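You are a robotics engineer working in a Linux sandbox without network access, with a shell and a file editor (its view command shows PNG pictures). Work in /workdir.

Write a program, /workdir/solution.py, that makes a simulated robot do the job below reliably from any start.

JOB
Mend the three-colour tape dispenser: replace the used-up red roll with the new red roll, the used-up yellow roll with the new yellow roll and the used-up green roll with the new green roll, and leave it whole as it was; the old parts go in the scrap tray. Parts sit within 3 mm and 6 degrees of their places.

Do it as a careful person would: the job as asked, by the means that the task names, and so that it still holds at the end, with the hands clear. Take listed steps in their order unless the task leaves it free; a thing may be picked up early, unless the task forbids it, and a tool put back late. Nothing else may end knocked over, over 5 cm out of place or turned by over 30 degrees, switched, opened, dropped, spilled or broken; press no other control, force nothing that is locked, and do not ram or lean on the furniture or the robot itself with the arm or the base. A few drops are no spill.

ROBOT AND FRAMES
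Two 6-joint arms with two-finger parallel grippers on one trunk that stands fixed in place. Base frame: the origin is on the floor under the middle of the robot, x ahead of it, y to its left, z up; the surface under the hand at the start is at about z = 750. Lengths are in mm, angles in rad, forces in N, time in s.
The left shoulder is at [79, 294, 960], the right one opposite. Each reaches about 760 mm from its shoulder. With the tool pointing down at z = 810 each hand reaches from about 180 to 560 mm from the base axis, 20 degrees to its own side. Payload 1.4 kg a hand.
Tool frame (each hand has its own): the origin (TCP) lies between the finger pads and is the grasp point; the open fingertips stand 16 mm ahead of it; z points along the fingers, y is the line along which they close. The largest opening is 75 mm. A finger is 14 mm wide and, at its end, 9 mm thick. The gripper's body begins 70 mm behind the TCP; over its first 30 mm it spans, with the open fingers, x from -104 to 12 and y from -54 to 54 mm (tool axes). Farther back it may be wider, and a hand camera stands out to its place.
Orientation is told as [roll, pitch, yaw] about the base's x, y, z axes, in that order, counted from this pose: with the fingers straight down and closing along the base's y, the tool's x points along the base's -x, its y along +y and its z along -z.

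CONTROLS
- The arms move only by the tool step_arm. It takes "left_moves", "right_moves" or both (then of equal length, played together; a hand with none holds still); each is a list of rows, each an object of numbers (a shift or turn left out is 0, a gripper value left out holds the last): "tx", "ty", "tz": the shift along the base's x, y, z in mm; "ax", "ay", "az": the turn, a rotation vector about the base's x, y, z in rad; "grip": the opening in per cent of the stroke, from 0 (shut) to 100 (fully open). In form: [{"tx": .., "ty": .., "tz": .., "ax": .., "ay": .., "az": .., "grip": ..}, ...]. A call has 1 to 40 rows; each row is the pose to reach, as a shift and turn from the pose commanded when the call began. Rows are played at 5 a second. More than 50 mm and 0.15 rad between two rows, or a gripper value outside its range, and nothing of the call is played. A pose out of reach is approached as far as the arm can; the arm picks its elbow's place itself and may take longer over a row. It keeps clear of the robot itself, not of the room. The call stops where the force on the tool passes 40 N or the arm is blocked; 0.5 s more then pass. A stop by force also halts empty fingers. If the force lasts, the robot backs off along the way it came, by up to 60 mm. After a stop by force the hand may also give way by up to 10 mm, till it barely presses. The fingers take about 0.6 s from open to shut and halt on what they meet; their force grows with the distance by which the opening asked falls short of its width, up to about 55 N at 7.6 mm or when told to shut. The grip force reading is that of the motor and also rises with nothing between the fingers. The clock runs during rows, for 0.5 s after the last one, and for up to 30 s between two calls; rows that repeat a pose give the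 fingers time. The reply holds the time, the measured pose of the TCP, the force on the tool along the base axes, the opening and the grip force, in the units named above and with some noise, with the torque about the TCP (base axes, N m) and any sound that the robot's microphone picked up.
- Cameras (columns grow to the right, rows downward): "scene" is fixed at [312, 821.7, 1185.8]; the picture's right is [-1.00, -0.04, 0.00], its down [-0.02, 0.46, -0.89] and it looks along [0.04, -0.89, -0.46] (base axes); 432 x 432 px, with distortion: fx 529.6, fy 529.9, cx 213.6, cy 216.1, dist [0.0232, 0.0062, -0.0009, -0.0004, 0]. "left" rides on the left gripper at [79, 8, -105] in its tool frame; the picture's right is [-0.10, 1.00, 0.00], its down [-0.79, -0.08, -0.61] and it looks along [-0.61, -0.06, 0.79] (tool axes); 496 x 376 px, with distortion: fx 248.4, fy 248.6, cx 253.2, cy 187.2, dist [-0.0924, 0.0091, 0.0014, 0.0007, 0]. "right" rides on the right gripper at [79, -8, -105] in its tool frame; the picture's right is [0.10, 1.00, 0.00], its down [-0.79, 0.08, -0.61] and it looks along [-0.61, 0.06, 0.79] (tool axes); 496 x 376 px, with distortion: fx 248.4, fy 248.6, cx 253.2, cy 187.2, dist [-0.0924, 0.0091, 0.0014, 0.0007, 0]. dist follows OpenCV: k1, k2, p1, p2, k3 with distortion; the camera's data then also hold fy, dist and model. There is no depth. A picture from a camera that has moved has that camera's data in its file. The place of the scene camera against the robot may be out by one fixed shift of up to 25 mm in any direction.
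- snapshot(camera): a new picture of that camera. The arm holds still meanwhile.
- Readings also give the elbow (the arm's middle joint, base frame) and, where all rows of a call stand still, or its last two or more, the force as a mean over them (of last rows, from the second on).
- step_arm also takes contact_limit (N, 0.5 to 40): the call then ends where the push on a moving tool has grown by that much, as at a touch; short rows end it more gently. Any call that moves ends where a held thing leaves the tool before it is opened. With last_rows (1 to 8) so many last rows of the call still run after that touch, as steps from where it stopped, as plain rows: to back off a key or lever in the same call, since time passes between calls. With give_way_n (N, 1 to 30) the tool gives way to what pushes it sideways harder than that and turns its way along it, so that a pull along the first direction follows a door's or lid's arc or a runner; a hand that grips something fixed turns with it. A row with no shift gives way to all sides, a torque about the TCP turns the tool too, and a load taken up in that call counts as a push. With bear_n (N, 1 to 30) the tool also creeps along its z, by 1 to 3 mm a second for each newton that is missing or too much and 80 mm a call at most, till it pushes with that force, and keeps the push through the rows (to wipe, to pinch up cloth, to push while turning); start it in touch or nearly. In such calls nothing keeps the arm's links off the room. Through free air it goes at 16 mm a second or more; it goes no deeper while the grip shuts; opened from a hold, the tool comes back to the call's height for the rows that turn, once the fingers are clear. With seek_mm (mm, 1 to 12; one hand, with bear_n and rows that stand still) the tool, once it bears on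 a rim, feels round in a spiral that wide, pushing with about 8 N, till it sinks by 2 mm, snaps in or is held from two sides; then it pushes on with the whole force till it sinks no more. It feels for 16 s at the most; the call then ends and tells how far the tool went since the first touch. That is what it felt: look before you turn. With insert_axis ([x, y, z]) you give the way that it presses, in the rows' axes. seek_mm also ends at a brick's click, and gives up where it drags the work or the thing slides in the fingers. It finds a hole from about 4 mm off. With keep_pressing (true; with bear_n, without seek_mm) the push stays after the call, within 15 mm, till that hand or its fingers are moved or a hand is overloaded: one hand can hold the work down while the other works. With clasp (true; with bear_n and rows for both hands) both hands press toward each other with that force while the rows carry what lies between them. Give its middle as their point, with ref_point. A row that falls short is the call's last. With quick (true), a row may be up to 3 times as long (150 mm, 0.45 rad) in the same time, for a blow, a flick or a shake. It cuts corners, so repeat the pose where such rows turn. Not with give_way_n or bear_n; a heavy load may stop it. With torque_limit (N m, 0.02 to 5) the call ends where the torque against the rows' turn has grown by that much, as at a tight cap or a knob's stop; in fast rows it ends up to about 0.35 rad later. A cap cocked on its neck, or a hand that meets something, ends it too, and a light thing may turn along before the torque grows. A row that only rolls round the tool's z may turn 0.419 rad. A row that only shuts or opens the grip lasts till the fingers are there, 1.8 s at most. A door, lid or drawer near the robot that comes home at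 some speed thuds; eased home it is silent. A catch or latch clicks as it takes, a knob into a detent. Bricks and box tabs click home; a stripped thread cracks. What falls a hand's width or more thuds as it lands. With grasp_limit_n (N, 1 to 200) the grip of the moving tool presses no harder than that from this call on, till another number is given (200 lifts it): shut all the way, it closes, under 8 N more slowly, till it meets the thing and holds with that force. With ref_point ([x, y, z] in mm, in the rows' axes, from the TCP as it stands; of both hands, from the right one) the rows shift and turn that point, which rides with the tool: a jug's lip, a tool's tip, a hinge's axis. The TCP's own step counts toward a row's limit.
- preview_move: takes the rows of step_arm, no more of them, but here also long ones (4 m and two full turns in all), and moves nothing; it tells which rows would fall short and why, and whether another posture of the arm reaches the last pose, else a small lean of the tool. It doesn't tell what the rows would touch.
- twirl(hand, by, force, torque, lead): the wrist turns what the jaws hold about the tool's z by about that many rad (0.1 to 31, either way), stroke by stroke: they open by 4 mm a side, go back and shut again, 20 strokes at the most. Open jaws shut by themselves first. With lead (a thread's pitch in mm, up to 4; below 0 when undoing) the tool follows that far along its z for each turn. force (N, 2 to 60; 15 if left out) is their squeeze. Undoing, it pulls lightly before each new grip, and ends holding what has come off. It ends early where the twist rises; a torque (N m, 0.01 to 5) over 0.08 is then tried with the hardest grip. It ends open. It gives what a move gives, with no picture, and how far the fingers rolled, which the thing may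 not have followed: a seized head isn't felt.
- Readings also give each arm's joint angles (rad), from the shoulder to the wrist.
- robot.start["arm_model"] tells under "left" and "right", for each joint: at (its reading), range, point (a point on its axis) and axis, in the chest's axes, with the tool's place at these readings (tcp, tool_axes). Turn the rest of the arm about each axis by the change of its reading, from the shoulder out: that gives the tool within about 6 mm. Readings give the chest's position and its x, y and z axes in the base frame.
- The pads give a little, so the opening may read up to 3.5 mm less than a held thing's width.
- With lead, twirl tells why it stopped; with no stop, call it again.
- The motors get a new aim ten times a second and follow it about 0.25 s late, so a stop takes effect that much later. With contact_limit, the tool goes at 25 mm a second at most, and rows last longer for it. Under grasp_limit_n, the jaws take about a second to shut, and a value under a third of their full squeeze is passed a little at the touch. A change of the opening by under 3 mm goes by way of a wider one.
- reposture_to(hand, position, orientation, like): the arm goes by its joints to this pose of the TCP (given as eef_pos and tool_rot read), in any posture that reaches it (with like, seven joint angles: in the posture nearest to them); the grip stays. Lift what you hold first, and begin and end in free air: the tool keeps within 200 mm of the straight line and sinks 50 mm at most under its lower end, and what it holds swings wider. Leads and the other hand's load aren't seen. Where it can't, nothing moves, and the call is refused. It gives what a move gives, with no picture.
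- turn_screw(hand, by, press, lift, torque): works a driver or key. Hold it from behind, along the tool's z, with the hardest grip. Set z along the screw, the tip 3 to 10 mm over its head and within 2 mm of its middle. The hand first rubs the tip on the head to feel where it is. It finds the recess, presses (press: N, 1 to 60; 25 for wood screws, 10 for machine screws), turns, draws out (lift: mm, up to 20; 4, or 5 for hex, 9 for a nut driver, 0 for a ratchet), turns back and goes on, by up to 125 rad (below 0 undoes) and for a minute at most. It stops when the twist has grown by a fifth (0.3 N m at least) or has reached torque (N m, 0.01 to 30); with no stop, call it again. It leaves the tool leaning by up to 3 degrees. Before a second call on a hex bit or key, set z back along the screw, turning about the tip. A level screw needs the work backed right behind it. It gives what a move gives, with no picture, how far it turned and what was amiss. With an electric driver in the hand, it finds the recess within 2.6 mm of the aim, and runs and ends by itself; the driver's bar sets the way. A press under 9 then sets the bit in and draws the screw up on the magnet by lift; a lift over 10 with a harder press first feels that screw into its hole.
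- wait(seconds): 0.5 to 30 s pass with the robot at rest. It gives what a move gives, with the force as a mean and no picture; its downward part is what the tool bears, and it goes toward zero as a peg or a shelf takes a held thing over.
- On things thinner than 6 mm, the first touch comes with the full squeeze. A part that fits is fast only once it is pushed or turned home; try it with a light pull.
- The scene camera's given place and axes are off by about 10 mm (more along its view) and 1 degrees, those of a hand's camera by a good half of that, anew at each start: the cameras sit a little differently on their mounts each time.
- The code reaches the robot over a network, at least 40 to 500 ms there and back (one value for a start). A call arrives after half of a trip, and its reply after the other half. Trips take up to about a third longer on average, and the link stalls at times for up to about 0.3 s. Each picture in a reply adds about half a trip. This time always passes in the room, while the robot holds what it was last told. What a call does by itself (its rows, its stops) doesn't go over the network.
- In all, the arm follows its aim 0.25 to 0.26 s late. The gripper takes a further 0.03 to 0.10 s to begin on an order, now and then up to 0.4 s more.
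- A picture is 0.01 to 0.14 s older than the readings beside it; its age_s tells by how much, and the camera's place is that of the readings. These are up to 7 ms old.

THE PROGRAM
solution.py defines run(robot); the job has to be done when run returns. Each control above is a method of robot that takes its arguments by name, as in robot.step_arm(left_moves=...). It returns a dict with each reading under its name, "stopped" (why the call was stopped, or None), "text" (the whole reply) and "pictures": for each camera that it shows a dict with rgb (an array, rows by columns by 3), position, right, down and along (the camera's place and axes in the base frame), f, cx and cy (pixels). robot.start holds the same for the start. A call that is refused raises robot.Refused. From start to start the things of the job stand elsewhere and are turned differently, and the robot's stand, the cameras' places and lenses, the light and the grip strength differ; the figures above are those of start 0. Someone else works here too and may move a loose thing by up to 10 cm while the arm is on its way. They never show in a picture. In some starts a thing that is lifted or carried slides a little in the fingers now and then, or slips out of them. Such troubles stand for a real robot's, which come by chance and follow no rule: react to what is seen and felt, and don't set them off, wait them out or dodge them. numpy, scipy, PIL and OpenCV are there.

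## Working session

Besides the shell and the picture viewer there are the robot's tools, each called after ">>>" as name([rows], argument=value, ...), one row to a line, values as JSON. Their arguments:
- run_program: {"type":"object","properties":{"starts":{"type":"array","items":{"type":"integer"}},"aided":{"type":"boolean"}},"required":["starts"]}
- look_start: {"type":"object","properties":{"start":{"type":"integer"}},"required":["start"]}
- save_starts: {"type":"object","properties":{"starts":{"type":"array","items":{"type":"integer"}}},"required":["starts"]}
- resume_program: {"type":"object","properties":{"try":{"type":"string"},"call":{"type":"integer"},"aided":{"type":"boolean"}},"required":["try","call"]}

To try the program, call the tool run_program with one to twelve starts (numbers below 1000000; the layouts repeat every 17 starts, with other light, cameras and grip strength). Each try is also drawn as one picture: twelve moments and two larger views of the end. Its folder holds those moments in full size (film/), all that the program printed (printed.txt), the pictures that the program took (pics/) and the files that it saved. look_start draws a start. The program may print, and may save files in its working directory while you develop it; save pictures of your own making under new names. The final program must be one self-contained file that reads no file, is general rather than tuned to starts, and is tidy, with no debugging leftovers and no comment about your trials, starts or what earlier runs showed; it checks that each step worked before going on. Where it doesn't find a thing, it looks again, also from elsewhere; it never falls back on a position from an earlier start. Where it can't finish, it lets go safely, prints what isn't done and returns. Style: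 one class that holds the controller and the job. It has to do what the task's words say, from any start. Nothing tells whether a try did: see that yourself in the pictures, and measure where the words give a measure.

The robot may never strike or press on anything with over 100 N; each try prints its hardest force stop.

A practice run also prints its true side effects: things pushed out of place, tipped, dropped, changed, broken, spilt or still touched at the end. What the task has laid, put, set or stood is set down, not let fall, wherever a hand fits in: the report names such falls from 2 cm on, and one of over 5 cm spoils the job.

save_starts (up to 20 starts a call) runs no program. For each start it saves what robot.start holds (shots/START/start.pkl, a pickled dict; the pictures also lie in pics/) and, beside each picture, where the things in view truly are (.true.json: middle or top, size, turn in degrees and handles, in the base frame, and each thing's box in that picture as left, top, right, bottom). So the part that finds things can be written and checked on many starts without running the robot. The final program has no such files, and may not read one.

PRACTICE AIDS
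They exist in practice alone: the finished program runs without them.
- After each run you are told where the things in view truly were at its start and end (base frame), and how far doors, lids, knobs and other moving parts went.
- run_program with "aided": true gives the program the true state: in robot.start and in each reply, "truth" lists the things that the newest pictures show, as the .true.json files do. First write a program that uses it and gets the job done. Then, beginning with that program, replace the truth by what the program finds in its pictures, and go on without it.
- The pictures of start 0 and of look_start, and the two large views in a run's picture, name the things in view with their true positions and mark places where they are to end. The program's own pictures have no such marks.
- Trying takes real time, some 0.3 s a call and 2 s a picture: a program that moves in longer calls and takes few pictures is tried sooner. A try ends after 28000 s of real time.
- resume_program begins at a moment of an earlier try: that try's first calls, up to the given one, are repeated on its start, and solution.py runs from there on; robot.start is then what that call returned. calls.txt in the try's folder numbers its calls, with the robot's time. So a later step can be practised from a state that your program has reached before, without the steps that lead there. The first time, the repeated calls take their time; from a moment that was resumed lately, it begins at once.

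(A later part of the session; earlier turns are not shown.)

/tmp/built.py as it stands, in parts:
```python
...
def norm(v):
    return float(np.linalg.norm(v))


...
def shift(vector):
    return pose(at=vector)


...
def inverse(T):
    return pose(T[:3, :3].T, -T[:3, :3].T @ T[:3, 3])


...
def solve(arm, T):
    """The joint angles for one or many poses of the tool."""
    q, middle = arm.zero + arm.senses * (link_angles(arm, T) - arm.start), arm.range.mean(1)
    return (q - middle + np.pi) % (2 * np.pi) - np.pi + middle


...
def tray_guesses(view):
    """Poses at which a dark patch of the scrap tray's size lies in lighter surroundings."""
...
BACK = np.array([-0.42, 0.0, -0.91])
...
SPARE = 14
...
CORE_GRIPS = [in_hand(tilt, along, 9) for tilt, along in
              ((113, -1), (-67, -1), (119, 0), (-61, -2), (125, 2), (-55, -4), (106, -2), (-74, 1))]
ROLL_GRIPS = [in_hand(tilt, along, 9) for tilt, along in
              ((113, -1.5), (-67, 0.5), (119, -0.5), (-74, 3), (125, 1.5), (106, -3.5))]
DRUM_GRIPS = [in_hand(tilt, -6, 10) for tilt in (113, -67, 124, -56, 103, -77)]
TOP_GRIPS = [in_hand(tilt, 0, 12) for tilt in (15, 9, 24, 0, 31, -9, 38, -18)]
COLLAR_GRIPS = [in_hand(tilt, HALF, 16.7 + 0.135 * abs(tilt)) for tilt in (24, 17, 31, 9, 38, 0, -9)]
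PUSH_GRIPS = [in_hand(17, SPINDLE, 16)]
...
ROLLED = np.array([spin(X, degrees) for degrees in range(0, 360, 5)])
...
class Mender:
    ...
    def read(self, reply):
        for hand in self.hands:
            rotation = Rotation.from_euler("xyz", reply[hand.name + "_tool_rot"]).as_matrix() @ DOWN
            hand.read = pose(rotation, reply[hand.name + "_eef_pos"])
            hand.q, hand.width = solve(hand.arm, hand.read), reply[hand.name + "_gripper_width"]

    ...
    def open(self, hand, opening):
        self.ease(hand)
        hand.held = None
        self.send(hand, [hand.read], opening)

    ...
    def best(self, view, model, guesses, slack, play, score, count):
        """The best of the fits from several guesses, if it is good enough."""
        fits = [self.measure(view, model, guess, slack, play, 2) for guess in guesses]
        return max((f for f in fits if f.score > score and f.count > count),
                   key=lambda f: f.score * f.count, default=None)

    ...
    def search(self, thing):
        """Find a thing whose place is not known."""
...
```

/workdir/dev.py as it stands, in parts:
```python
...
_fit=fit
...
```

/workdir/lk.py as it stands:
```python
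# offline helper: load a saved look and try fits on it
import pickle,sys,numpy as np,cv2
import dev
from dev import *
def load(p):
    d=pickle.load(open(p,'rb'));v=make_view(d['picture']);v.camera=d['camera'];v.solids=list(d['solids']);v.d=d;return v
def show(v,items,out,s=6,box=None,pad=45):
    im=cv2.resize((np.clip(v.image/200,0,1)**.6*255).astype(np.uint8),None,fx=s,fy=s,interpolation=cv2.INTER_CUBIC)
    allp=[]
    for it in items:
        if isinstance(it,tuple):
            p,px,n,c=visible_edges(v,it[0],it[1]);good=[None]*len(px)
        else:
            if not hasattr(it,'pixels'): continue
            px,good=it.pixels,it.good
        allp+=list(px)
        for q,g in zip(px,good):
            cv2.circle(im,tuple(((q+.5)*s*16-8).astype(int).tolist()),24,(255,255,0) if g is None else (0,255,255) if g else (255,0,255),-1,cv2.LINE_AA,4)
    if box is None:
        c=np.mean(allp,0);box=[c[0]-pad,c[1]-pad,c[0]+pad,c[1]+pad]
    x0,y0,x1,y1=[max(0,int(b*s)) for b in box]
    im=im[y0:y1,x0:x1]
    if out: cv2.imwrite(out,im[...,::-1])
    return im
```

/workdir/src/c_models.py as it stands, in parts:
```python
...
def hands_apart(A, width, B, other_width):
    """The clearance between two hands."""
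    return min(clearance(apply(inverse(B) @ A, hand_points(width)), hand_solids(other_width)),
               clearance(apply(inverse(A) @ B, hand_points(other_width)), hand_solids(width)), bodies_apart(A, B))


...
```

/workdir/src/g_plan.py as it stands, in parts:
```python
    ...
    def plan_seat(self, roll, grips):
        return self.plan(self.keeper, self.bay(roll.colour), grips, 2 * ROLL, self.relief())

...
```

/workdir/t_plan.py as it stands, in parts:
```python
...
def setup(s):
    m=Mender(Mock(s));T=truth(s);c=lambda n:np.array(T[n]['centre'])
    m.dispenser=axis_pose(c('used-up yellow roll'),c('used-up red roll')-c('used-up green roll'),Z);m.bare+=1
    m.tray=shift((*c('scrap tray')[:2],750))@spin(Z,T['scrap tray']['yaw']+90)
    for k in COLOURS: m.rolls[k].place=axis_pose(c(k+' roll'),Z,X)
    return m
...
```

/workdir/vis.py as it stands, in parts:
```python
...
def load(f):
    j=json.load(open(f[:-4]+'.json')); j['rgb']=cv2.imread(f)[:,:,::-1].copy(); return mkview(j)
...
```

```bash
cd /workdir; cat > t_meet.py <<'EOF'
import glob,re,pickle,numpy as np,sys
np.set_printoptions(precision=1,suppress=True,linewidth=200)
rows=[]
for d in sorted(sum([glob.glob(f'runs/{int(r):03d}_*') for r in sys.argv[1:]],[])):
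    try: calls=pickle.load(open(d+'/calls.pkl','rb'))
    except Exception: continue
    L=open(d+'/log.txt').read().split('\n');held={}
    for i,l in enumerate(L):
        m=re.search(r'held (.*?) \d\.\d\d/\d+ \[([^\]]*)\] ax\[([^\]]*)\]',l)
        if m: a=np.array(m.group(3).split(),float);held[m.group(1)[0]]=np.degrees(np.arctan2(-a[0],-a[2]));last=m.group(1)[0]
        m=re.search(r"^\[(\d+).*meeting \('\[([^\]]*)\] ax\[([^\]]*)\]', 'room (\S+) body (\S+) grip', '\[([^\]]*)\] ax\[([^\]]*)\]",l)
        if not m: continue
        holder=L[i+1].split()[-1]
        if holder not in('left','right'): continue
        taker='left' if holder=='right' else 'right'
        # calls until the shut
        end=next((int(re.match(r'\[(\d+)',x).group(1)) for x in L[i+2:] if 'shut' in x or '==' in x or 'RECOVER' in x),None)
        n0=int(m.group(1));moves=[];prev=None
        for k in range(n0,end-1):
            c=calls[k]
            if 't' not in c[2]: continue
            p=np.array(c[2][holder+'_eef_pos'])
            if prev is not None and taker+'_moves' in c[1]: moves.append(np.linalg.norm(p-prev))
            prev=p
        a=np.array(m.group(7).split(),float)
        rows.append((last,held[last],np.degrees(np.arctan2(-a[0],-a[2])),float(m.group(4)),float(m.group(5)),sum(x for x in moves if x>.35),d[5:],n0,holder,m.group(2),m.group(3),[round(x,1) for x in moves]))
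for r in sorted(rows,key=lambda r:(r[0],r[3])):
    if r[5]>1.0: print(r[0],f'{r[1]:.0f} {r[2]:.0f} room {r[3]} body {r[4]} moved {r[5]:.1f}',*r[6:11],[float(x) for x in r[11]])
import collections
c=collections.defaultdict(list)
for r in rows: c[r[0],int(np.round(r[1]/10)*10),int(np.round(r[2]/10)*10)].append((r[3],r[5]))
for k in sorted(c): a=np.array(c[k]);print(k,len(a),'room',np.median(a[:,0]),'moved med %.1f max %.1f'%(np.median(a[:,1]),a[:,1].max()))
EOF
python3 t_meet.py 23 24 25 | cut -c1-220
```

```text
n -10 113 room -1.8 body 15.6 moved 34.0 025_start12 103 right  330. -130.  905.   0 -77  64 [0.4, 0.1, 4.0, 9.1, 8.7, 5.0, 6.5, 0.4, 0.1]
n -11 125 room -1.6 body 0.0 moved 7.7 025_start12 123 right 330. -50. 905. -47 -81  34 [0.2, 0.4, 0.1, 0.1, 0.1, 0.1, 0.9, 3.0, 3.5, 0.3]
n -67 17 room -1.6 body 12.4 moved 3.2 025_start20 602 left 396.4  29.  907.4 -41 -25  88 [0.1, 0.0, 0.3, 0.0, 0.0, 0.1, 1.6, 1.6, 0.1]
n -9 113 room -1.4 body 15.2 moved 34.9 025_start12 84 right  330. -130.  905.   0 -77  64 [0.5, 0.0, 3.2, 10.7, 6.7, 6.3, 6.8, 0.3, 0.8]
n -66 17 room 0.4 body 11.0 moved 3.4 025_start23 132 left 401.7  28.5 904.1 -34 -33  88 [0.2, 0.0, 0.1, 0.0, 0.2, 0.1, 0.9, 2.5, 0.2]
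n -67 17 room 1.9 body 14.1 moved 3.4 025_start14 539 left 329.9 112.  904.8 -26 -41  88 [0.1, 1.5, 0.1, 0.1, 0.1, 0.5, 0.9, 0.4, 0.2]
n -68 17 room 3.7 body 15.6 moved 1.1 025_start11 147 left 331.7 108.3 900.3 -34 -35  87 [0.1, 0.1, 0.0, 0.0, 0.1, 0.1, 1.1, 0.2]
n 14 119 room 5.7 body 17.3 moved 1.4 024_start7 212 right 330.  30. 905.  24 -91  34 [1.4, 0.1, 0.0, 0.1, 0.0, 0.1, 0.1]
n -73 17 room 6.0 body 15.0 moved 1.2 025_start16 569 left 396.5 109.6 904.5 -24 -40  88 [0.1, 0.1, 0.1, 0.0, 0.0, 1.2, 0.0]
n -74 17 room 6.1 body 32.8 moved 2.6 024_start1 337 left 330.  30. 905. -35 -35  87 [0.5, 0.1, 0.3, 0.0, 0.0, 0.0, 0.0, 0.7, 1.5, 0.2, 0.0]
n -74 17 room 6.1 body 31.6 moved 1.3 024_start2 212 left 334.1 -50.1 902.5 -76  -1  65 [0.1, 0.1, 0.0, 0.1, 0.1, 1.3, 0.1]
n -74 17 room 6.1 body 16.5 moved 45.1 024_start6 472 left 398.1  25.7 897.  -25 -40  88 [0.2, 0.1, 0.0, 0.1, 0.0, 0.0, 0.2, 3.2, 6.3, 4.8, 6.5, 7.3, 0.2, 17.1]
n -73 17 room 6.2 body 30.5 moved 3.6 025_start9 404 left 333.5 109.  902.1 -53 -51  68 [0.1, 0.1, 0.1, 1.1, 1.0, 0.0, 1.5, 0.2]
n -73 17 room 6.4 body 15.7 moved 4.0 025_start15 427 left 331.1 109.8 903.5 -21 -42  88 [0.1, 0.0, 0.1, 0.1, 0.1, 0.1, 4.0, 0.2]
n -74 17 room 6.5 body 18.2 moved 5.5 025_start11 422 left 400.3  26.6 902.5 -33 -34  88 [0.1, 0.1, 0.0, 0.0, 0.0, 0.7, 0.6, 3.8, 0.4]
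n -73 17 room 6.5 body 15.3 moved 1.5 025_start16 126 left 398.5 -55.1 908.5 -40 -23  89 [0.1, 0.1, 0.0, 0.0, 0.0, 1.1, 0.4, 0.1]
n -74 17 room 6.9 body 18.1 moved 3.5 025_start15 121 left 400. 110. 905. -13 -48  87 [0.3, 0.1, 0.1, 0.1, 0.0, 0.0, 0.0, 3.1, 0.4]
n -74 17 room 7.0 body 16.8 moved 4.2 024_start7 338 left 330.5 105.  902.7 -22 -41  88 [0.1, 0.1, 0.0, 0.1, 0.0, 0.3, 4.2, 0.3]
n -74 17 room 7.1 body 14.9 moved 6.1 024_start6 278 left 329.8 108.7 901.3 -24 -41  88 [0.1, 0.1, 0.1, 0.0, 0.0, 0.7, 5.0, 0.4]
n -75 17 room 7.3 body 31.4 moved 2.3 024_start2 100 left 330.  30. 905. -35 -35  87 [1.5, 0.1, 0.0, 0.1, 0.1, 0.1, 0.1, 0.8, 0.0]
n -73 17 room 7.5 body 14.9 moved 5.5 024_start6 393 left 332.9 108.9 904.  -24 -39  89 [0.4, 0.1, 0.1, 0.0, 0.1, 0.1, 5.1, 0.3]
n -74 17 room 7.6 body 16.4 moved 3.0 025_start16 291 left 396.1 108.1 903.8 -34 -33  88 [0.1, 0.3, 0.0, 0.1, 0.0, 0.1, 0.5, 2.5, 0.3]
n -72 17 room 8.2 body 25.8 moved 10.6 025_start14 124 left 331.3  28.1 905.9 -37 -31  88 [0.0, 0.1, 0.0, 0.0, 0.1, 0.0, 1.5, 6.4, 2.7]
n -75 17 room 8.2 body 17.1 moved 4.4 025_start20 121 left 400.2 108.  909.5 -35 -36  86 [0.1, 0.0, 0.0, 0.0, 0.0, 0.7, 0.1, 3.7, 0.2]
n -73 17 room 8.4 body 27.7 moved 1.3 024_start1 106 left 330.  30. 905. -35 -35  87 [0.4, 0.2, 0.0, 0.0, 0.0, 0.0, 0.0, 0.5, 0.5, 0.0]
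n -76 17 room 8.5 body 32.7 moved 1.2 025_start14 258 left 330.  30. 905. -35 -35  87 [0.3, 0.1, 0.1, 0.1, 0.0, 0.1, 0.1, 0.5, 0.7, 0.2, 0.1]
n -74 17 room 8.6 body 30.6 moved 2.2 024_start1 220 left 328.6  26.1 901.7 -41 -26  87 [0.1, 0.1, 0.0, 0.1, 0.1, 0.0, 0.7, 1.6, 0.2, 0.0]
n -74 17 room 9.3 body 16.3 moved 4.4 025_start23 578 left 400.9  29.9 901.9 -64 -36  68 [0.3, 0.0, 0.1, 0.1, 0.2, 0.0, 4.4, 0.0]
n -75 17 room 9.9 body 19.3 moved 7.5 024_start10 120 left 400.  30. 905. -35 -35  87 [0.2, 0.1, 0.0, 0.0, 0.1, 0.2, 0.5, 0.4, 6.0, 0.5]
n 119 17 room 13.1 body 13.1 moved 5.7 025_start22 115 left 332.6 -54.1 910.8   2 -93  36 [0.2, 0.0, 0.1, 0.1, 0.0, 1.3, 4.4, 0.1]
n 119 17 room 14.8 body 14.8 moved 2.9 024_start7 227 left 326.3  30.6 910.6  24 -89  39 [0.1, 0.1, 0.1, 0.1, 0.0, 1.0, 1.5, 0.4, 0.2]
n 119 17 room 15.1 body 15.1 moved 6.1 024_start7 106 left 329.8  27.7 910.6  25 -88  41 [0.1, 0.0, 0.1, 0.0, 0.1, 0.9, 4.8, 0.4]
n 125 17 room 15.8 body 21.2 moved 4.0 025_start22 379 left 326.6  32.5 910.1  26 -89  37 [0.1, 0.0, 0.0, 0.1, 0.0, 0.0, 3.6, 0.4]
n 125 17 room 15.9 body 22.3 moved 5.1 024_start5 160 left 395.6  35.8 908.2  25 -90  36 [0.1, 0.1, 0.2, 0.1, 0.0, 0.1, 0.0, 0.3, 3.7, 1.4]
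n 125 17 room 15.9 body 23.3 moved 4.5 025_start22 245 left 329.8 -51.9 911.3   2 -93  37 [0.1, 0.1, 0.0, 0.1, 0.0, 0.1, 0.0, 4.5, 0.1]
n 125 17 room 16.0 body 21.8 moved 5.7 024_start5 273 left 325.1 -52.8 911.5   3 -93  36 [0.1, 0.0, 0.2, 0.0, 0.0, 0.1, 5.2, 0.4]
n 119 17 room 16.4 body 33.5 moved 3.9 025_start20 370 right 399.9  24.7 910.8  2 93 37 [0.6, 0.0, 0.1, 0.2, 0.1, 1.8, 1.5, 0.1]
n 124 17 room 16.9 body 26.6 moved 3.4 025_start12 142 left  330. -130.  905.   0 -94  34 [0.4, 0.1, 0.0, 0.1, 0.0, 0.0, 0.1, 3.0, 0.1]
s 22 15 room -1.6 body 14.2 moved 7.9 025_start20 315 right 400.  30. 905. 20 74 64 [0.2, 0.1, 0.1, 0.1, 0.0, 0.4, 3.8, 2.1, 1.6]
u -55 -9 room -1.4 body 3.7 moved 21.1 025_start14 332 left 330.  30. 905. -48 -13  87 [0.1, 6.3, 0.1, 0.1, 0.1, 3.3, 4.2, 4.6, 2.6]
u -55 -9 room -0.2 body 5.0 moved 14.3 025_start14 350 left 336.6  32.9 909.1 -51 -16  85 [0.1, 0.1, 0.2, 0.7, 4.2, 5.9, 2.0, 1.5]
u -55 -9 room -0.2 body 5.0 moved 14.2 025_start14 366 left 337.4  32.7 909.5 -51 -16  85 [0.1, 0.1, 0.4, 0.4, 3.9, 7.5, 1.0, 0.9]
u -55 -9 room -0.2 body 5.0 moved 15.0 025_start14 382 left 337.6  32.7 909.9 -51 -16  85 [0.2, 0.1, 0.1, 0.5, 3.8, 7.7, 2.4, 0.7]
u -55 -9 room -0.2 body 5.0 moved 14.6 025_start14 398 left 337.6  32.6 910.1 -51 -16  85 [0.2, 0.1, 0.2, 0.3, 4.6, 7.1, 1.6, 1.3]
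u -55 -9 room -0.2 body 5.0 moved 13.9 025_start14 414 left 337.5  32.4 909.9 -51 -16  85 [0.2, 0.1, 0.1, 0.2, 4.4, 6.7, 1.4, 1.3]
u -55 -9 room -0.2 body 5.0 moved 14.2 025_start14 430 left 337.4  32.5 909.9 -51 -16  85 [0.2, 0.1, 0.2, 0.4, 5.7, 5.1, 1.9, 1.1]
u -66 -0 room 1.7 body 7.6 moved 4.4 024_start10 32 left 400.  30. 905. -54 -54  64 [0.1, 0.0, 0.1, 0.0, 0.0, 0.0, 2.6, 0.5, 1.3]
u 113 9 room 4.6 body 16.7 moved 2.5 025_start12 33 left  330. -130.  905.   0 -77  64 [2.5, 0.1, 0.2, 0.1, 0.0, 0.1, 0.0]
u 114 24 room 5.3 body 7.3 moved 1.8 024_start7 37 left 330.  30. 905.  24 -91  34 [0.2, 0.1, 0.0, 0.8, 1.1, 0.1, 0.0, 0.0, 0.0]
u 115 17 room 5.3 body 18.9 moved 1.1 024_start7 149 left 330.  30. 905.  20 -74  64 [1.1, 0.1, 0.1, 0.0, 0.0, 0.1, 0.1, 0.0, 0.1]
u -67 17 room 5.5 body 7.7 moved 1.3 024_start6 322 left 330.  30. 905. -25 -43  87 [1.3, 0.1, 0.0, 0.0, 0.1, 0.1, 0.1, 0.1]
('n', -80, 20) 1 room 8.5 moved med 1.2 max 1.2
('n', -70, 20) 28 room 6.5 moved med 3.3 max 45.1
('n', -10, 110) 2 room -1.6 moved med 34.5 max 34.9
('n', -10, 120) 1 room -1.6 moved med 7.7 max 7.7
('n', 0, -70) 1 room 4.9 moved med 0.0 max 0.0
('n', 10, -70) 27 room 5.1 moved med 0.0 max 1.0
('n', 10, 120) 7 room 5.8 moved med 0.0 max 1.4
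('n', 20, -70) 2 room 3.15 moved med 0.0 max 0.0
('n', 20, 120) 1 room 5.1 moved med 0.7 max 0.7
('n', 110, 20) 1 room 2.7 moved med 0.4 max 0.4
('n', 120, 20) 8 room 15.850000000000001 moved med 4.6 max 6.1
('n', 130, 20) 1 room 15.9 moved med 4.5 max 4.5
('s', 20, 20) 1 room -1.6 moved med 7.9 max 7.9
('s', 20, 120) 1 room 6.1 moved med 0.0 max 0.0
('s', 120, -10) 1 room 6.6 moved med 0.0 max 0.0
('u', -70, 0) 2 room 2.9 moved med 2.2 max 4.4
('u', -70, 10) 1 room 6.0 moved med 0.0 max 0.0
('u', -70, 20) 21 room 4.6 moved med 0.0 max 1.3
('u', -60, -10) 6 room -0.2 moved med 14.3 max 15.0
('u', -60, 20) 3 room 2.5 moved med 0.0 max 0.6
('u', -50, -10) 1 room -1.4 moved med 21.1 max 21.1
('u', 110, 10) 1 room 4.6 moved med 2.5 max 2.5
('u', 110, 20) 12 room 5.75 moved med 0.0 max 1.8
```

```bash
cd /workdir; cat > t_pairs2.py <<'EOF'
from dev import *
def tilt(g): return round(np.degrees(np.arctan2(-g[0,0],-g[2,0])))
def room(hg,hw,tg,tw,gaps):
    own=inverse(hg);best=[]
    for T in ROLLED@inverse(tg):
        if abs(T[:3,1]@own[:3,1])<.5:
            r=min(hands_apart(own,hw,T,tw+sp) for sp in(0,SPARE))
            p=min(hands_apart(own,hw,T@shift(BACK*g),tw+SPARE) for g in gaps)
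            best.append((min(r,p),r))
    return max(best)
for name,H,hw,Tk,tw in(('top->roll',TOP_GRIPS,53,ROLL_GRIPS,54),('core->collar',CORE_GRIPS,33,COLLAR_GRIPS,30),('roll->push',ROLL_GRIPS,53,PUSH_GRIPS,0),('collar->drum',COLLAR_GRIPS,29,DRUM_GRIPS,25)):
    print(name,[tilt(t) for t in Tk])
    for h in H: print(f'{tilt(h):5}',*['%5.1f/%4.1f'%room(h,hw,t,tw,(12,25,40,60)) for t in Tk])
EOF
python3 t_pairs2.py
```

```text
top->roll [113, -67, 119, -74, 125, 106]
   15   4.3/ 4.3   4.5/ 4.5   5.7/ 5.7   6.8/ 6.8   6.4/ 6.4   2.1/ 2.1
    9   3.1/ 3.1   4.4/ 4.4   5.0/ 5.0   5.8/ 5.8   4.8/ 4.8  -0.3/-0.3
   24   5.2/ 5.2   1.1/ 1.1   6.3/ 6.3   3.8/ 3.8   8.4/ 8.4   3.0/ 3.0
    0  -1.6/-1.6   0.3/ 0.3   0.8/ 0.8   3.2/ 3.2   4.0/ 4.0  -2.2/-2.2
   31   5.6/ 5.6  -1.9/-1.9   6.1/ 6.1   1.2/ 1.2   6.4/ 6.4   0.7/ 0.7
   -9  -2.2/-2.1  -3.7/-3.7  -2.4/-2.4  -3.0/-3.0  -1.8/-1.8  -3.5/-3.5
   38   0.4/ 0.4  -2.7/-2.7   4.8/ 4.8  -0.9/-0.9   8.3/ 8.3  -2.5/-2.5
  -18  -3.4/-3.4  -4.2/-4.2  -3.1/-3.1  -4.2/-4.2  -3.6/-3.6  -3.8/-3.8
core->collar [24, 17, 31, 9, 38, 0, -9]
  113   5.0/ 5.0   4.4/ 4.4   4.3/ 4.3   3.0/ 3.0   2.6/ 2.6   1.2/ 1.2  -0.5/-0.5
  -67   4.2/ 4.2   4.1/ 4.6   2.4/ 2.4   4.1/ 4.6   1.2/ 1.2   2.7/ 3.2   1.1/ 1.1
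  119   5.5/ 5.5   5.3/ 5.3   5.5/ 5.5   4.6/ 4.6   5.4/ 5.4   2.6/ 2.6   1.0/ 1.0
  -61 -10.2/-6.7 -10.2/-6.2 -10.2/-10.2  -7.7/-4.2  -9.9/-9.9  -1.9/-1.9  -0.6/-0.6
  125   5.7/ 5.7   5.8/ 5.8   6.2/ 6.2   5.0/ 5.0   5.5/ 5.5   3.3/ 3.3   2.1/ 2.1
  -55 -16.3/-11.9 -15.0/-14.2 -16.4/-10.9 -14.3/-11.9 -14.1/-12.9  -4.9/-4.9  -2.0/-2.0
  106   3.1/ 3.1   2.7/ 2.7   1.0/ 1.0   2.4/ 2.4  -1.8/-1.8  -1.6/-1.6  -2.0/-2.0
  -74   7.1/ 7.1   6.1/ 6.1   6.7/ 6.7   6.4/ 6.4   4.6/ 4.6   4.7/ 4.7   3.6/ 3.6
roll->push [17]
  113  15.5/15.5
  -67   3.5/ 4.6
  119  16.2/16.2
  -74  16.2/16.2
  125  16.2/16.2
  106  14.7/14.7
collar->drum [113, -67, 124, -56, 103, -77]
   24   5.7/ 5.7   4.0/ 4.0   8.4/ 8.4  -7.8/-7.8   2.2/ 2.2   9.0/ 9.0
   17   5.1/ 5.1   5.3/ 5.3   8.0/ 8.0  -7.7/-7.7   2.8/ 2.8   9.4/ 9.4
   31   5.8/ 5.8   3.6/ 3.6   8.5/ 8.5 -11.0/-11.0   0.8/ 0.8   8.6/ 8.6
    9   4.7/ 4.7   5.2/ 5.2   6.3/ 6.3  -7.6/-7.6   2.4/ 2.4   8.6/ 8.6
   38   3.6/ 3.6   3.4/ 3.4   7.7/ 7.7 -13.3/-13.3  -0.3/-0.3   7.8/ 7.8
    0   3.0/ 3.0   4.4/ 4.4   5.1/ 5.1  -3.1/-3.1   0.6/ 0.6   7.0/ 7.0
   -9   2.6/ 2.6   5.0/ 5.0   6.1/ 6.1   0.8/ 0.8  -0.7/-0.7   8.7/ 8.7
```

```bash
cd /workdir; cat > t_tray.py <<'EOF'
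import glob,sys
from lk import *
import dev
for d in sys.argv[1:]:
    for f in sorted(glob.glob(d+'/dbg/*.pkl')):
        if int(f.split('/')[-1][:3])>21: break
        v=load(f);tr=[t for t in v.d['truth'] or [] if t['name']=='scrap tray']
        out=[]
        for g in tray_guesses(v):
            r=dev._fit(v,tray_model,inverse(v.camera)@g,20,.06,2);P=v.camera@r.T
            out.append(f'{P[:3,3]} {r.score:.2f}/{r.count} rank {r.score**2*r.count/r.T[2,3]:.3f}')
        print(f[5:],tr and tr[0]['centre'],out)
EOF
python3 t_tray.py runs/025_start27 runs/024_start10 | cut -c1-230; grep -h "dispenser \[" runs/02[345]*/log.txt | sed 's/.*tray//' | sort | uniq | cut -c1-100
```

```text
025_start27/dbg/000_l.pkl [245.0, 114.0, 762.0] ['[263.2  86.1 743.1] 0.56/44 rank 0.045', '[266.8  89.9 749.4] 0.10/8 rank 0.000', '[263.4  86.9 743.6] 0.56/44 rank 0.045']
025_start27/dbg/000_r.pkl [245.0, 114.0, 762.0] []
025_start27/dbg/003_r.pkl [245.0, 114.0, 762.0] ['[ 714.6 -350.8  741.3] 0.57/57 rank 0.027', '[ 731.2 -339.1  753.4] 0.53/53 rank 0.021', '[ 707.8 -349.   742.7] 0.56/56 rank 0.026']
025_start27/dbg/005_r.pkl [245.0, 114.0, 762.0] ['[ 716.3 -378.3  760.7] 0.44/44 rank 0.012', '[ 737.  -128.4  755.3] 0.62/56 rank 0.033', '[ 701.2 -358.5  751.4] 0.29/29 rank 0.004']
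025_start27/dbg/007_r.pkl [] ['[ 393.4 -153.7  748.9] 0.62/55 rank 0.081']
025_start27/dbg/009_r.pkl [] ['[ 719.4 -135.8  738.2] 0.46/46 rank 0.019', '[ 728.7 -154.4  758.6] 0.64/64 rank 0.054', '[ 710.8 -118.6  741.9] 0.39/39 rank 0.011']
025_start27/dbg/011_r.pkl [] ['[ 741.5 -150.3  755.2] 0.72/48 rank 0.044', '[ 736.  -139.   761.5] 0.61/46 rank 0.031', '[ 741.7 -147.2  761.4] 0.46/33 rank 0.013']
025_start27/dbg/013_l.pkl [245.0, 114.0, 762.0] ['[ 746.9 -331.   752.9] 0.78/57 rank 0.084', '[ 712.7 -344.3  741.5] 0.30/29 rank 0.006', '[ 748.7 -329.4  752.7] 0.60/43 rank 0.037']
025_start27/dbg/015_l.pkl [] []
025_start27/dbg/017_l.pkl [] []
025_start27/dbg/019_l.pkl [245.0, 114.0, 762.0] ['[ 719.3 -134.4  762.6] 0.61/61 rank 0.048', '[ 715.9 -115.7  765. ] 0.57/57 rank 0.040', '[ 719.  -132.6  762.1] 0.75/75 rank 0.089']
025_start27/dbg/021_l.pkl [245.0, 114.0, 762.0] ['[674.3 415.1 750.4] 0.24/15 rank 0.002', '[650.6 421.8 738.6] 0.20/14 rank 0.001', '[665.6 422.2 746.4] 0.21/14 rank 0.001']
024_start10/dbg/000_l.pkl [245.0, 114.0, 762.0] ['[262.5  85.8 742.9] 0.56/44 rank 0.046', '[273.5  90.9 746.6] 0.07/6 rank 0.000', '[262.7  86.5 743.3] 0.56/44 rank 0.046']
024_start10/dbg/000_r.pkl [245.0, 114.0, 762.0] ['[266.4  99.7 758.3] 0.90/43 rank 0.104', '[268.7  96.7 757.5] 0.47/22 rank 0.014', '[270.3  98.5 762.2] 0.45/19 rank 0.012']
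024_start10/dbg/003_r.pkl [] ['[ 713.6 -362.3  762.1] 0.37/37 rank 0.007', '[ 721.9 -343.3  754.4] 0.60/60 rank 0.032', '[ 711.4 -354.4  751. ] 0.40/40 rank 0.009']
024_start10/dbg/005_r.pkl [245.0, 114.0, 762.0] ['[ 711.9 -349.   740.4] 0.56/56 rank 0.026', '[ 723.8 -343.6  754.1] 0.42/42 rank 0.011', '[ 692.1 -344.2  745.1] 0.53/53 rank 0.022']
024_start10/dbg/007_r.pkl [] ['[255.7  92.4 758. ] 0.94/47 rank 0.084', '[254.7  87.6 756.6] 0.53/28 rank 0.016', '[ 729.6 -128.2  736.2] 0.44/44 rank 0.016']
024_start10/dbg/009_r.pkl [] ['[ 744.8 -137.7  755.4] 0.88/35 rank 0.083', '[ 743.4 -127.6  758.3] 0.61/22 rank 0.025', '[ 747.7 -143.1  751. ] 0.53/21 rank 0.018']
024_start10/dbg/011_r.pkl [] ['[ 732.7 -156.6  764.3] 0.46/43 rank 0.017', '[ 739.  -163.4  759.1] 0.70/64 rank 0.055', '[ 734.8 -153.   744.9] 0.25/25 rank 0.003']
024_start10/dbg/014_l.pkl [] []
024_start10/dbg/016_l.pkl [245.0, 114.0, 762.0] ['[ 757.7 -328.9  750.7] 0.79/46 rank 0.073', '[ 751.2 -330.9  750.2] 0.52/32 rank 0.022', '[ 753.7 -329.9  749.1] 0.53/33 rank 0.024']
024_start10/dbg/018_l.pkl [] []
024_start10/dbg/020_l.pkl [245.0, 114.0, 762.0] ['[ 709.7 -116.4  743.3] 0.44/44 rank 0.019', '[ 727.4 -338.2  758.9] 0.33/26 rank 0.004', '[ 727.9 -129.9  757.2] 0.65/65 rank 0.058']
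 False [245. 114. 762.]
 [ 719.  -132.6  750. ] ax[-14  99   0] [245. 114. 762.]
 [255.7  92.4 758. ] ax[-93  36   2] [245. 114. 762.]
 [296.8 268.4 750. ] ax[100  10   0] [300. 262. 762.]
 [353.  176.4 750. ] ax[98 18  0] [355. 173. 762.]
 [355.3 178.6 749.7] ax[98 17  0] [355. 173. 762.]
 [367.9 357.6 750. ] ax[-97  24   0] [356. 364. 762.]
 [372.9 217.8 748.5] ax[-99  12   0] [381. 207. 762.]
 [373.6 356.4 740.8] ax[-97  23   3] [356. 364. 762.]
 [381.6 195.1 750. ] ax[-99  12   0] [411. 190. 762.]
 [384.2 247.5 744.2] ax[99 12  0] [388. 237. 762.]
 [405.8 353.5 746.4] ax[100  -7  -2] [401. 344. 762.]
 [406.  350.5 750. ] ax[100  -8   0] [401. 344. 762.]
 [408.9 166.2 739.5] ax[-87  49   3] [422. 154. 762.]
 [409.2 166.6 739.4] ax[-87  48   3] [422. 154. 762.]
 [418.7 284.8 750. ] ax[-90  43   0] [415. 280. 762.]
 [419.5 140.5 750. ] ax[83 55  0] [413. 132. 762.]
 [450.  311.3 750. ] ax[84 54  0] [459. 300. 762.]
 [453.8 337.1 750. ] ax[81 59  0] [444. 344. 762.]
 [472.8 354.3 745.8] ax[100   9   0] [471. 338. 762.]
 [497.7 326.3 747.6] ax[98 18  0] [497. 326. 762.]
 [504.  332.  752.1] ax[-98  22  -1] [486. 330. 762.]
```

```bash
cd /workdir; cat > t_moved.py <<'EOF'
import glob,pickle,numpy as np
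for d in sorted(glob.glob('runs/0[12]*')):
    try: calls=pickle.load(open(d+'/calls.pkl','rb'))
    except Exception: continue
    first={};out=[];gripped=set()
    for i,(k,kw,r) in enumerate(calls):
        for t in r.get('truth',[]):
            if 'centre' not in t or t['name']=='ribbed spindle' or 'used-up' in t['name']: continue
            c=np.array(t['centre']);n=t['name']
            if n not in first: first[n]=(c,i);continue
            if n in gripped: continue
            if abs(c[2]-first[n][0][2])>2: gripped.add(n);continue
            if np.linalg.norm(c-first[n][0])>20: out.append(f'{n} {first[n][0][:2]}->{c[:2]} calls {first[n][1]+1}-{i+1}');gripped.add(n)
            else: first[n]=(first[n][0],i)
    print(d[5:],len(calls),out)
EOF
python3 t_moved.py | cut -c1-250; python3 - <<'EOF'
import json,glob
for s in range(17):
    T={}
    for f in glob.glob(f'/workdir/shots/{s}/pics/*.true.json'):
        j=json.load(open(f))
        for t in (j if isinstance(j,list) else j.get('things',j.get('truth',[]))):
            if 'centre' in t: T[t['name']]=t['centre'][:2]
    print(s,[(n[:6],T.get(n)) for n in('red roll','yellow roll','green roll','scrap tray','three-colour tape dispenser')])
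EOF
```

```text
012_start12 50 []
013_start12 32 []
015_start12 220 []
016_start0 338 []
016_start3 137 []
017_start12 133 []
017_start13 126 ['scrap tray [388. 237.]->[353. 245.] calls 69-70']
017_start14 138 []
017_start4 195 []
017_start6 23 []
017_start8 171 []
021_start0 1639 []
021_start4 98 []
022_start4 346 []
023_start0 383 []
023_start1 385 ['supply tray [ 349. -346.]->[ 381. -345.] calls 370-371']
023_start10 137 []
023_start13 362 []
023_start3 384 []
023_start8 360 []
024_start1 379 []
024_start10 226 []
024_start2 449 []
024_start5 338 []
024_start6 606 []
024_start7 372 []
025_start11 487 []
025_start12 479 []
025_start14 558 []
025_start15 492 []
025_start16 620 []
025_start20 620 []
025_start22 412 []
025_start23 620 []
025_start27 125 ['red roll [222. -45.]->[179. -41.] calls 21-22']
025_start9 469 []
0 [('red ro', [572.0, -43.0]), ('yellow', [265.0, -298.0]), ('green ', [370.0, -93.0]), ('scrap ', [471.0, 338.0]), ('three-', [370.0, 90.0])]
1 [('red ro', [493.0, -200.0]), ('yellow', [347.0, -333.0]), ('green ', [370.0, -428.0]), ('scrap ', [422.0, 154.0]), ('three-', [326.0, -95.0])]
2 [('red ro', [395.0, -140.0]), ('yellow', [318.0, -145.0]), ('green ', [354.0, -259.0]), ('scrap ', [486.0, 330.0]), ('three-', [349.0, 109.0])]
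3 [('red ro', [336.0, -65.0]), ('yellow', [541.0, 126.0]), ('green ', [465.0, -294.0]), ('scrap ', [401.0, 344.0]), ('three-', [313.0, 83.0])]
4 [('red ro', [499.0, -121.0]), ('yellow', [331.0, -157.0]), ('green ', [377.0, -328.0]), ('scrap ', [367.0, 261.0]), ('three-', [434.0, 32.0])]
5 [('red ro', [308.0, -262.0]), ('yellow', [492.0, -243.0]), ('green ', [360.0, -116.0]), ('scrap ', [356.0, 364.0]), ('three-', [371.0, 147.0])]
6 [('red ro', [186.0, -455.0]), ('yellow', [328.0, -231.0]), ('green ', [429.0, -230.0]), ('scrap ', [355.0, 173.0]), ('three-', [322.0, -61.0])]
7 [('red ro', [486.0, -102.0]), ('yellow', [393.0, -76.0]), ('green ', [313.0, -188.0]), ('scrap ', [497.0, 326.0]), ('three-', [435.0, 107.0])]
8 [('red ro', [509.0, -103.0]), ('yellow', [281.0, -198.0]), ('green ', [294.0, -375.0]), ('scrap ', [381.0, 207.0]), ('three-', [368.0, -16.0])]
9 [('red ro', [539.0, -361.0]), ('yellow', [406.0, -114.0]), ('green ', [624.0, -100.0]), ('scrap ', [459.0, 300.0]), ('three-', [451.0, 85.0])]
10 [('red ro', [222.0, -45.0]), ('yellow', [189.0, -434.0]), ('green ', [439.0, -454.0]), ('scrap ', [245.0, 114.0]), ('three-', [360.0, -169.0])]
11 [('red ro', [403.0, -249.0]), ('yellow', [625.0, -92.0]), ('green ', [409.0, -80.0]), ('scrap ', [444.0, 344.0]), ('three-', [475.0, 83.0])]
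12 [('red ro', [232.0, -138.0]), ('yellow', [416.0, -126.0]), ('green ', [324.0, -271.0]), ('scrap ', [415.0, 280.0]), ('three-', [297.0, 49.0])]
13 [('red ro', [476.0, -284.0]), ('yellow', [340.0, -404.0]), ('green ', [263.0, -193.0]), ('scrap ', [388.0, 237.0]), ('three-', [375.0, -9.0])]
14 [('red ro', [418.0, -298.0]), ('yellow', [486.0, -375.0]), ('green ', [505.0, -274.0]), ('scrap ', [411.0, 190.0]), ('three-', [462.0, -36.0])]
15 [('red ro', [450.0, -461.0]), ('yellow', [380.0, -316.0]), ('green ', [504.0, -245.0]), ('scrap ', [413.0, 132.0]), ('three-', [338.0, -117.0])]
16 [('red ro', [485.0, -93.0]), ('yellow', [363.0, -362.0]), ('green ', [315.0, -126.0]), ('scrap ', [300.0, 262.0]), ('three-', [325.0, 48.0])]
```

```bash
cd /workdir; tail -22 runs/025_start14/log.txt | cut -c1-220; ./C 25:14 553 558 green | cut -c1-250; ls runs/025_start14/dbg | tail -4
```

```text
[539 t943]   held new green roll 0.70/107 [ 0.1 -0.2  7.3] ax[ 92  -3 -40] was [-0.7 -0.   8.7] ax[ 92   0 -39] w 52.2 sp 0
[539 t943] == push_home new green roll
[539 t943]   meeting ('[329.9 112.  904.8] ax[-26 -41  88]', 'room 1.9 body 14.1 grip', '[ 5.4  0.  33.7] ax[-29   0 -96]', 'q', array([0.2, 0.2, 2.2, 0.6, 0.9, 1.5]), array([1. , 0.3, 1.8, 0.4, 1.8, 1.2]))
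[539 t943] == meet left
[541 t948]   learn right v541 0.94/485 miss [-0.   0.4 -0.6] [0.5 0.4 0.2] 
[541 t948]   measure v541 0.83/119 [331.4 111.6 904.4] ax[-23 -43  87] off [ 1.5 -0.3 -0.5] 2.1deg
[543 t951]   approach right to 26 err [ 1.3 -1.1  1. ] q3 1.73
[544 t951]   learn right v544 0.90/448 miss [-0.2 -0.2 -0.9] [0.4 0.6 0.1] 
[544 t951]   measure v544 0.83/118 [330.  111.2 904.2] ax[-22 -43  87] off [-1.4 -0.4 -0.2] 0.6deg
[548 t956]   approach right to 0 err [-0.4  1.2  3.5] q3 1.74
[550 t957] !! step_arm None ['heard: snap']
[550 t957]   settle right 2 calls err [1.9 0.7 0.7] 0.8deg True
[552 t960]   learn left v552 0.89/470 miss [-0.8  0.1  1. ] [ 0.1  0.3 -0.1] 
[552 t960]   held new green roll 0.80/121 [-0.  -0.2  7.4] ax[ 92  -3 -40] was [ 0.1 -0.2  7.3] ax[ 92   0 -40] w 52.2 sp 0
[552 t960] == seat green
[553 t965]   settle right 0 calls err [ 0.8 -2.9  1.4] 0.4deg True
[557 t974]   settle left 2 calls err [-5.2  4.6 -9.8] 2.2deg True
[558 t974]   held new green roll 0.59/89 [-0.6 -0.   6.4] ax[ 92  -3 -40] was [-0.  -0.2  7.4] ax[ 92   0 -40] w 52.0 sp 0
[558 t974] RECOVER None
[558 t974] ABORT too many recoveries
[558 t974] UNFINISHED
[558 t974] cpu 227.09169920699998
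553 t965 r17 [  -5.1 -481.4  -17.3] gNone | L [340.7 112.5 915.4] F[0 0 0] w52.2 R [ 317.4 -410.   995.3] F[1 1 1] w11.5 
554 t968 l11 [ 97.1 -86.4  -0.7] gNone | L [438.5  26.1 916.4] F[-2  0 -1] w52.2 R [ 317.4 -409.9  995.2] F[1 1 1] w11.5 
555 t971 l11 [  67.3 -111.8  -41.6] gNone | L [510.4 -89.9 888.2] F[-2  2  1] w52.0 R [ 317.3 -409.9  995.2] F[0 0 1] w11.5 
556 t972 l6 [ -5.3   4.1 -15.1] gNone | L [498.7 -80.4 856.8] F[-5  5 -1] w52.0 R [ 317.3 -409.9  995.2] F[1 0 1] w11.5 
557 t974 l4 [ 3.2 -2.7  8.2] gNone | L [500.2 -81.4 862.3] F[-14  11  -2] w52.0 R [ 317.3 -409.9  995.1] F[ 1 -1  1] w11.5 
558 snapshot [('green roll', [490.0, -54.0, 833.0], 88), ('used-up green roll', [406.0, 166.0, 771.0], 90)]
552_l.pkl
558_l.jpg
558_l.pkl
bare.png
```

View /workdir/runs/025_start14/dbg/558_l.jpg

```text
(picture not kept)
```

```bash
cd /workdir; cat > t_creep.py <<'EOF'
import glob,pickle,numpy as np
np.set_printoptions(precision=1,suppress=True,linewidth=200)
rows=[]
for d in sorted(glob.glob('runs/02[345]*')):
    calls=pickle.load(open(d+'/calls.pkl','rb'))
    for i,(k,kw,r) in enumerate(calls[:-2]):
        if k!='step_arm': continue
        h='left' if 'left_moves' in kw else 'right';mv=kw[h+'_moves']
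        if len(mv)<3 or calls[i+1][0]!='snapshot': continue
        f=glob.glob(f'{d}/dbg/{i+2:03d}_{h[0]}.pkl')
        if not f: continue
        q=pickle.load(open(f[0],'rb'))['q'];q0=np.array(r[h+'_joint angles'])[[0,1,3,4,5,6]] if len(r[h+'_joint angles'])==7 else None
        P=lambda m:np.array([m[a] for a in('tx','ty','tz')])
        rows.append((q0[2],np.linalg.norm(P(mv[-1])-P(mv[-2])),*np.degrees(q-q0),d[5:],i+1))
a=np.array([r[:8] for r in rows])
for lo,hi in((0,.8),(.8,1),(1,1.3),(1.3,1.7),(1.7,3)):
    for s0,s1 in((0,15),(15,50)):
        m=(a[:,0]>lo)&(a[:,0]<=hi)&(a[:,1]>s0)&(a[:,1]<=s1)
        if m.sum(): print(lo,hi,s0,m.sum(),'creep deg rms',np.round(np.sqrt((a[m,2:]**2).mean(0)),2).tolist(),'max',np.round(abs(a[m,2:]).max(0),1).tolist())
c=pickle.load(open('runs/025_start14/calls.pkl','rb'))
for i in(553,554,555,556): print(c[i][2]['left_joint angles'],c[i][2]['text'][:150].replace('\n',' '))
for m in c[554][1]['left_moves']: print(np.round(list(m.values()),2).tolist())
EOF
python3 t_creep.py | cut -c1-250
```

```text
0 0.8 0 4 creep deg rms [0.12, 0.48, 0.87, 0.53, 0.1, 0.06] max [0.2, 0.6, 1.1, 0.7, 0.1, 0.1]
0 0.8 15 7 creep deg rms [0.14, 0.54, 1.04, 0.64, 0.09, 0.09] max [0.2, 1.0, 2.1, 1.1, 0.2, 0.1]
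0.8 1 0 14 creep deg rms [0.09, 0.32, 0.65, 0.38, 0.08, 0.09] max [0.2, 0.5, 1.2, 0.6, 0.1, 0.2]
0.8 1 15 16 creep deg rms [0.13, 0.33, 0.66, 0.38, 0.08, 0.12] max [0.3, 0.8, 1.6, 0.9, 0.1, 0.3]
1 1.3 0 51 creep deg rms [0.12, 0.26, 0.48, 0.29, 0.09, 0.13] max [0.3, 0.5, 1.0, 0.6, 0.2, 0.3]
1 1.3 15 46 creep deg rms [0.12, 0.22, 0.41, 0.26, 0.07, 0.11] max [0.3, 0.5, 1.1, 0.9, 0.2, 0.3]
1.3 1.7 0 128 creep deg rms [0.14, 0.22, 0.37, 0.23, 0.07, 0.13] max [0.5, 0.6, 0.8, 0.7, 0.3, 0.4]
1.3 1.7 15 66 creep deg rms [0.13, 0.19, 0.32, 0.2, 0.07, 0.11] max [0.5, 0.5, 0.8, 0.5, 0.2, 0.3]
1.7 3 0 327 creep deg rms [0.15, 0.2, 0.29, 0.2, 0.09, 0.17] max [0.5, 0.6, 1.0, 0.8, 0.3, 0.7]
1.7 3 15 204 creep deg rms [0.15, 0.16, 0.23, 0.16, 0.09, 0.14] max [0.4, 0.4, 0.6, 0.4, 0.3, 0.5]
[0.438, 0.602, 0.0, 1.388, 0.791, 1.155, 0.524] t: 967.8 left_eef_pos: [438.5, 26.1, 916.4] left_tool_rot: [-0.533, -0.119, 0.04] left_force: [-1.7, 0.1, -1.3] left_moment: [-0.01, 0.02, 0.03] left_
[0.698, 1.208, 0.0, 0.347, 1.059, 1.433, -0.316] t: 970.6 left_eef_pos: [510.4, -89.9, 888.2] left_tool_rot: [0.049, -0.541, -1.065] left_force: [-1.7, 2.0, 1.2] left_moment: [-0.07, -0.02, 0.02] lef
[0.698, 1.169, 0.0, 0.527, 0.995, 1.431, -0.318] t: 972.4 left_eef_pos: [498.7, -80.4, 856.8] left_tool_rot: [0.019, -0.47, -1.051] left_force: [-5.4, 4.7, -0.8] left_moment: [-0.03, -0.05, 0.07] lef
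[0.698, 1.18, 0.0, 0.487, 1.018, 1.429, -0.318] t: 974.0 left_eef_pos: [500.2, -81.4, 862.3] left_tool_rot: [0.021, -0.476, -1.053] left_force: [-13.9, 11.1, -2.4] left_moment: [-0.04, -0.08, 0.03] 
[7.92, -10.02, -0.77, 0.03, -0.07, -0.1]
[15.41, -20.27, -1.45, 0.06, -0.14, -0.2]
[22.41, -30.77, -2.01, 0.09, -0.21, -0.29]
[28.88, -41.49, -2.41, 0.13, -0.28, -0.39]
[34.75, -52.43, -2.62, 0.16, -0.35, -0.49]
[39.98, -63.57, -2.6, 0.19, -0.42, -0.59]
[44.51, -74.88, -2.33, 0.23, -0.48, -0.69]
[48.27, -86.34, -1.79, 0.26, -0.55, -0.78]
[51.2, -97.91, -0.99, 0.29, -0.61, -0.88]
[59.86, -105.38, -20.87, 0.29, -0.62, -0.88]
[67.29, -111.83, -41.63, 0.29, -0.62, -0.88]
```

```bash
cd /workdir; cat t_plan.py | head -40; cat t_cost.py
```

```text
from mock import *
import json,sys
def truth(s):
    T={}
    for f in glob.glob(f'/workdir/shots/{s}/pics/*.true.json'):
        for t in json.load(open(f))['things']: T[t['name']]=t
    return T
def setup(s):
    m=Mender(Mock(s));T=truth(s);c=lambda n:np.array(T[n]['centre'])
    m.dispenser=axis_pose(c('used-up yellow roll'),c('used-up red roll')-c('used-up green roll'),Z);m.bare+=1
    m.tray=shift((*c('scrap tray')[:2],750))@spin(Z,T['scrap tray']['yaw']+90)
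    for k in COLOURS: m.rolls[k].place=axis_pose(c(k+' roll'),Z,X)
    return m
def tilt(g): return round(np.degrees(np.arctan2(-g[0,0],-g[2,0])))
def d(p,h): return f'{tilt(p.grip):4}/{np.degrees(np.arcsin(p.T[2,1])):3.0f} r{min(p.room,9):.0f} e{solve(h.arm,p.T)[2]:.1f}' if p else '      ------    '
if __name__=='__main__':
  for s in range(17):
    m=setup(s);t=time.time();o=f'{s:2}'
    for k in COLOURS:
        p=m.plan_pick(m.left,m.cores[k],CORE_GRIPS);m.bays[k]=None;o+=' |'+d(p,m.left)+d(m.plan_seat(m.rolls[k],ROLL_GRIPS),m.left)[:11]
        q=m.plan_thread(m.rolls[k],COLLAR_GRIPS);r=m.plan_pick(m.right,m.rolls[k],TOP_GRIPS);o+=d(q,m.right)[:4]+d(q,m.right)[-5:]+d(r,m.right)[:4]
        m.left.held,m.left.holds=m.cores[k],p.grip;sp=m.scrap_spot(m.left);m.cores[k].place=m.tray@sp;o+=f' t{sp[0,3]:3.0f},{sp[1,3]:3.0f}'
    print(o,f'{time.time()-t:.0f}s')
from t_plan import *
for s in range(17):
    m=setup(s);o=f'{s:2}';t=time.time()
    for k in COLOURS:
        r=m.rolls[k];Mender.share_work(m,r);e=m.plan_pick(m.helper,r,TOP_GRIPS[:3]);o+=f' | {m.keeper.name:5} {e.cost if e else -1:3.0f}'
        o+=' '+str([tilt(g) for g in m.good_grips(m.plan_seat,r,ROLL_GRIPS)][:3])
        if not e or e.cost>80:
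            h=min(m.hands,key=lambda hand:getattr(m.plan_pick(hand,r,TOP_GRIPS),'cost',np.inf));p=m.plan_pick(h,r,TOP_GRIPS);h.held,h.holds=r,p.grip;was=r.place;r.place=None
            r.place=m.free_spot(h);h.held=None;o+=f' {h.name[0]}->{r.place[:2,3]} {m.plan_thread(r,COLLAR_GRIPS).cost:.0f}';r.place=was
    print(o,f'{time.time()-t:.0f}s')
```

```bash
cd /workdir; cat > t_roles.py <<'EOF'
from t_plan import *
for s in range(17):
    m=setup(s);o=f'{s:2}'
    for k in COLOURS:
        r=m.rolls[k];o+=' |'
        for m.keeper,m.helper in(m.hands,m.hands[::-1]):
            p=m.plan_seat(r,ROLL_GRIPS);h=m.keeper
            o+=f' {h.name[0]}'+(f'{tilt(p.grip):4} c{p.cost:3.0f} e{solve(h.arm,shift(Z*55)@p.T)[2]:.2f}' if p else ' ---- ---- -----')
    print(o)
EOF
python3 t_roles.py
```

```text
 0 | l 113 c 18 e1.62 r 113 c 10 e0.90 | l 113 c 20 e1.68 r 113 c  3 e1.36 | l 113 c 22 e1.71 r 113 c  3 e1.68
 1 | l -67 c 20 e1.63 r 113 c 15 e1.83 | l -67 c 19 e1.35 r 113 c 17 e1.93 | l -67 c 20 e0.96 r 113 c 20 e1.99
 2 | l -67 c 14 e2.34 r 113 c 49 e1.00 | l -67 c 14 e2.13 r 113 c 51 e0.96 | l -67 c 13 e1.88 r 113 c 64 e0.86
 3 | l -67 c 29 e2.08 r 113 c  8 e1.11 | l -67 c 27 e1.99 r 113 c  9 e1.44 | l -67 c 25 e1.86 r 113 c 10 e1.69
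 4 | l -67 c 26 e1.51 r 113 c 40 e0.99 | l -67 c 25 e1.32 r 113 c 24 e0.88 | l -67 c 24 e1.05 r 113 c 17 e1.10
 5 | l 113 c 15 e1.78 r 125 c 55 e0.96 | l 113 c 17 e1.88 r 113 c  5 e0.98 | l 113 c 19 e1.95 r 113 c  5 e1.39
 6 | l -67 c 19 e1.84 r 113 c 16 e1.73 | l -67 c 18 e1.58 r 113 c 18 e1.83 | l -67 c 17 e1.25 r 113 c 20 e1.88
 7 | l 113 c 19 e1.30 r 125 c 73 e0.77 | l 113 c 21 e1.36 r 113 c 19 e0.80 | l 113 c 23 e1.37 r 113 c  1 e1.31
 8 | l -67 c 24 e1.71 r 113 c 13 e1.36 | l -67 c 23 e1.51 r 113 c 15 e1.54 | l -67 c 21 e1.24 r 113 c 17 e1.67
 9 | l -67 c 29 e1.49 r 119 c112 e0.51 | l -67 c 27 e1.36 r 113 c 58 e0.80 | l -67 c 26 e1.15 r 113 c 34 e0.92
10 | l -67 c 40 e0.82 r 113 c 14 e1.88 | l -67 c 90 e0.95 r 113 c 16 e1.99 | l -67 c187 e0.54 r 113 c 19 e2.06
11 | l -67 c 29 e1.33 r 119 c172 e1.02 | l -67 c 27 e1.18 r 113 c 84 e0.50 | l -67 c 29 e0.94 r 113 c 46 e0.93
12 | l 113 c 24 e1.76 r 113 c  1 e1.49 | l 113 c 29 e1.70 r 113 c  1 e1.79 | l -67 c 33 e1.77 r 113 c 39 e2.06
13 | l 113 c 24 e1.13 r 113 c  3 e1.41 | l 113 c 26 e1.04 r 113 c  3 e1.72 | l -67 c 33 e1.14 r 113 c  4 e1.98
14 | l -67 c 18 e1.40 r 113 c 35 e0.97 | l -67 c 17 e1.01 r 113 c 40 e0.94 | l -67 c113 e0.48 r 113 c 51 e0.85
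15 | l -67 c 28 e1.16 r 113 c 10 e1.88 | l -67 c 31 e0.92 r 113 c 11 e2.06 | l -67 c 76 e0.97 r 113 c 13 e2.20
16 | l -67 c 31 e1.85 r 113 c  6 e1.31 | l -67 c 29 e1.78 r 113 c  7 e1.61 | l -67 c 27 e1.67 r 113 c  8 e1.86
```

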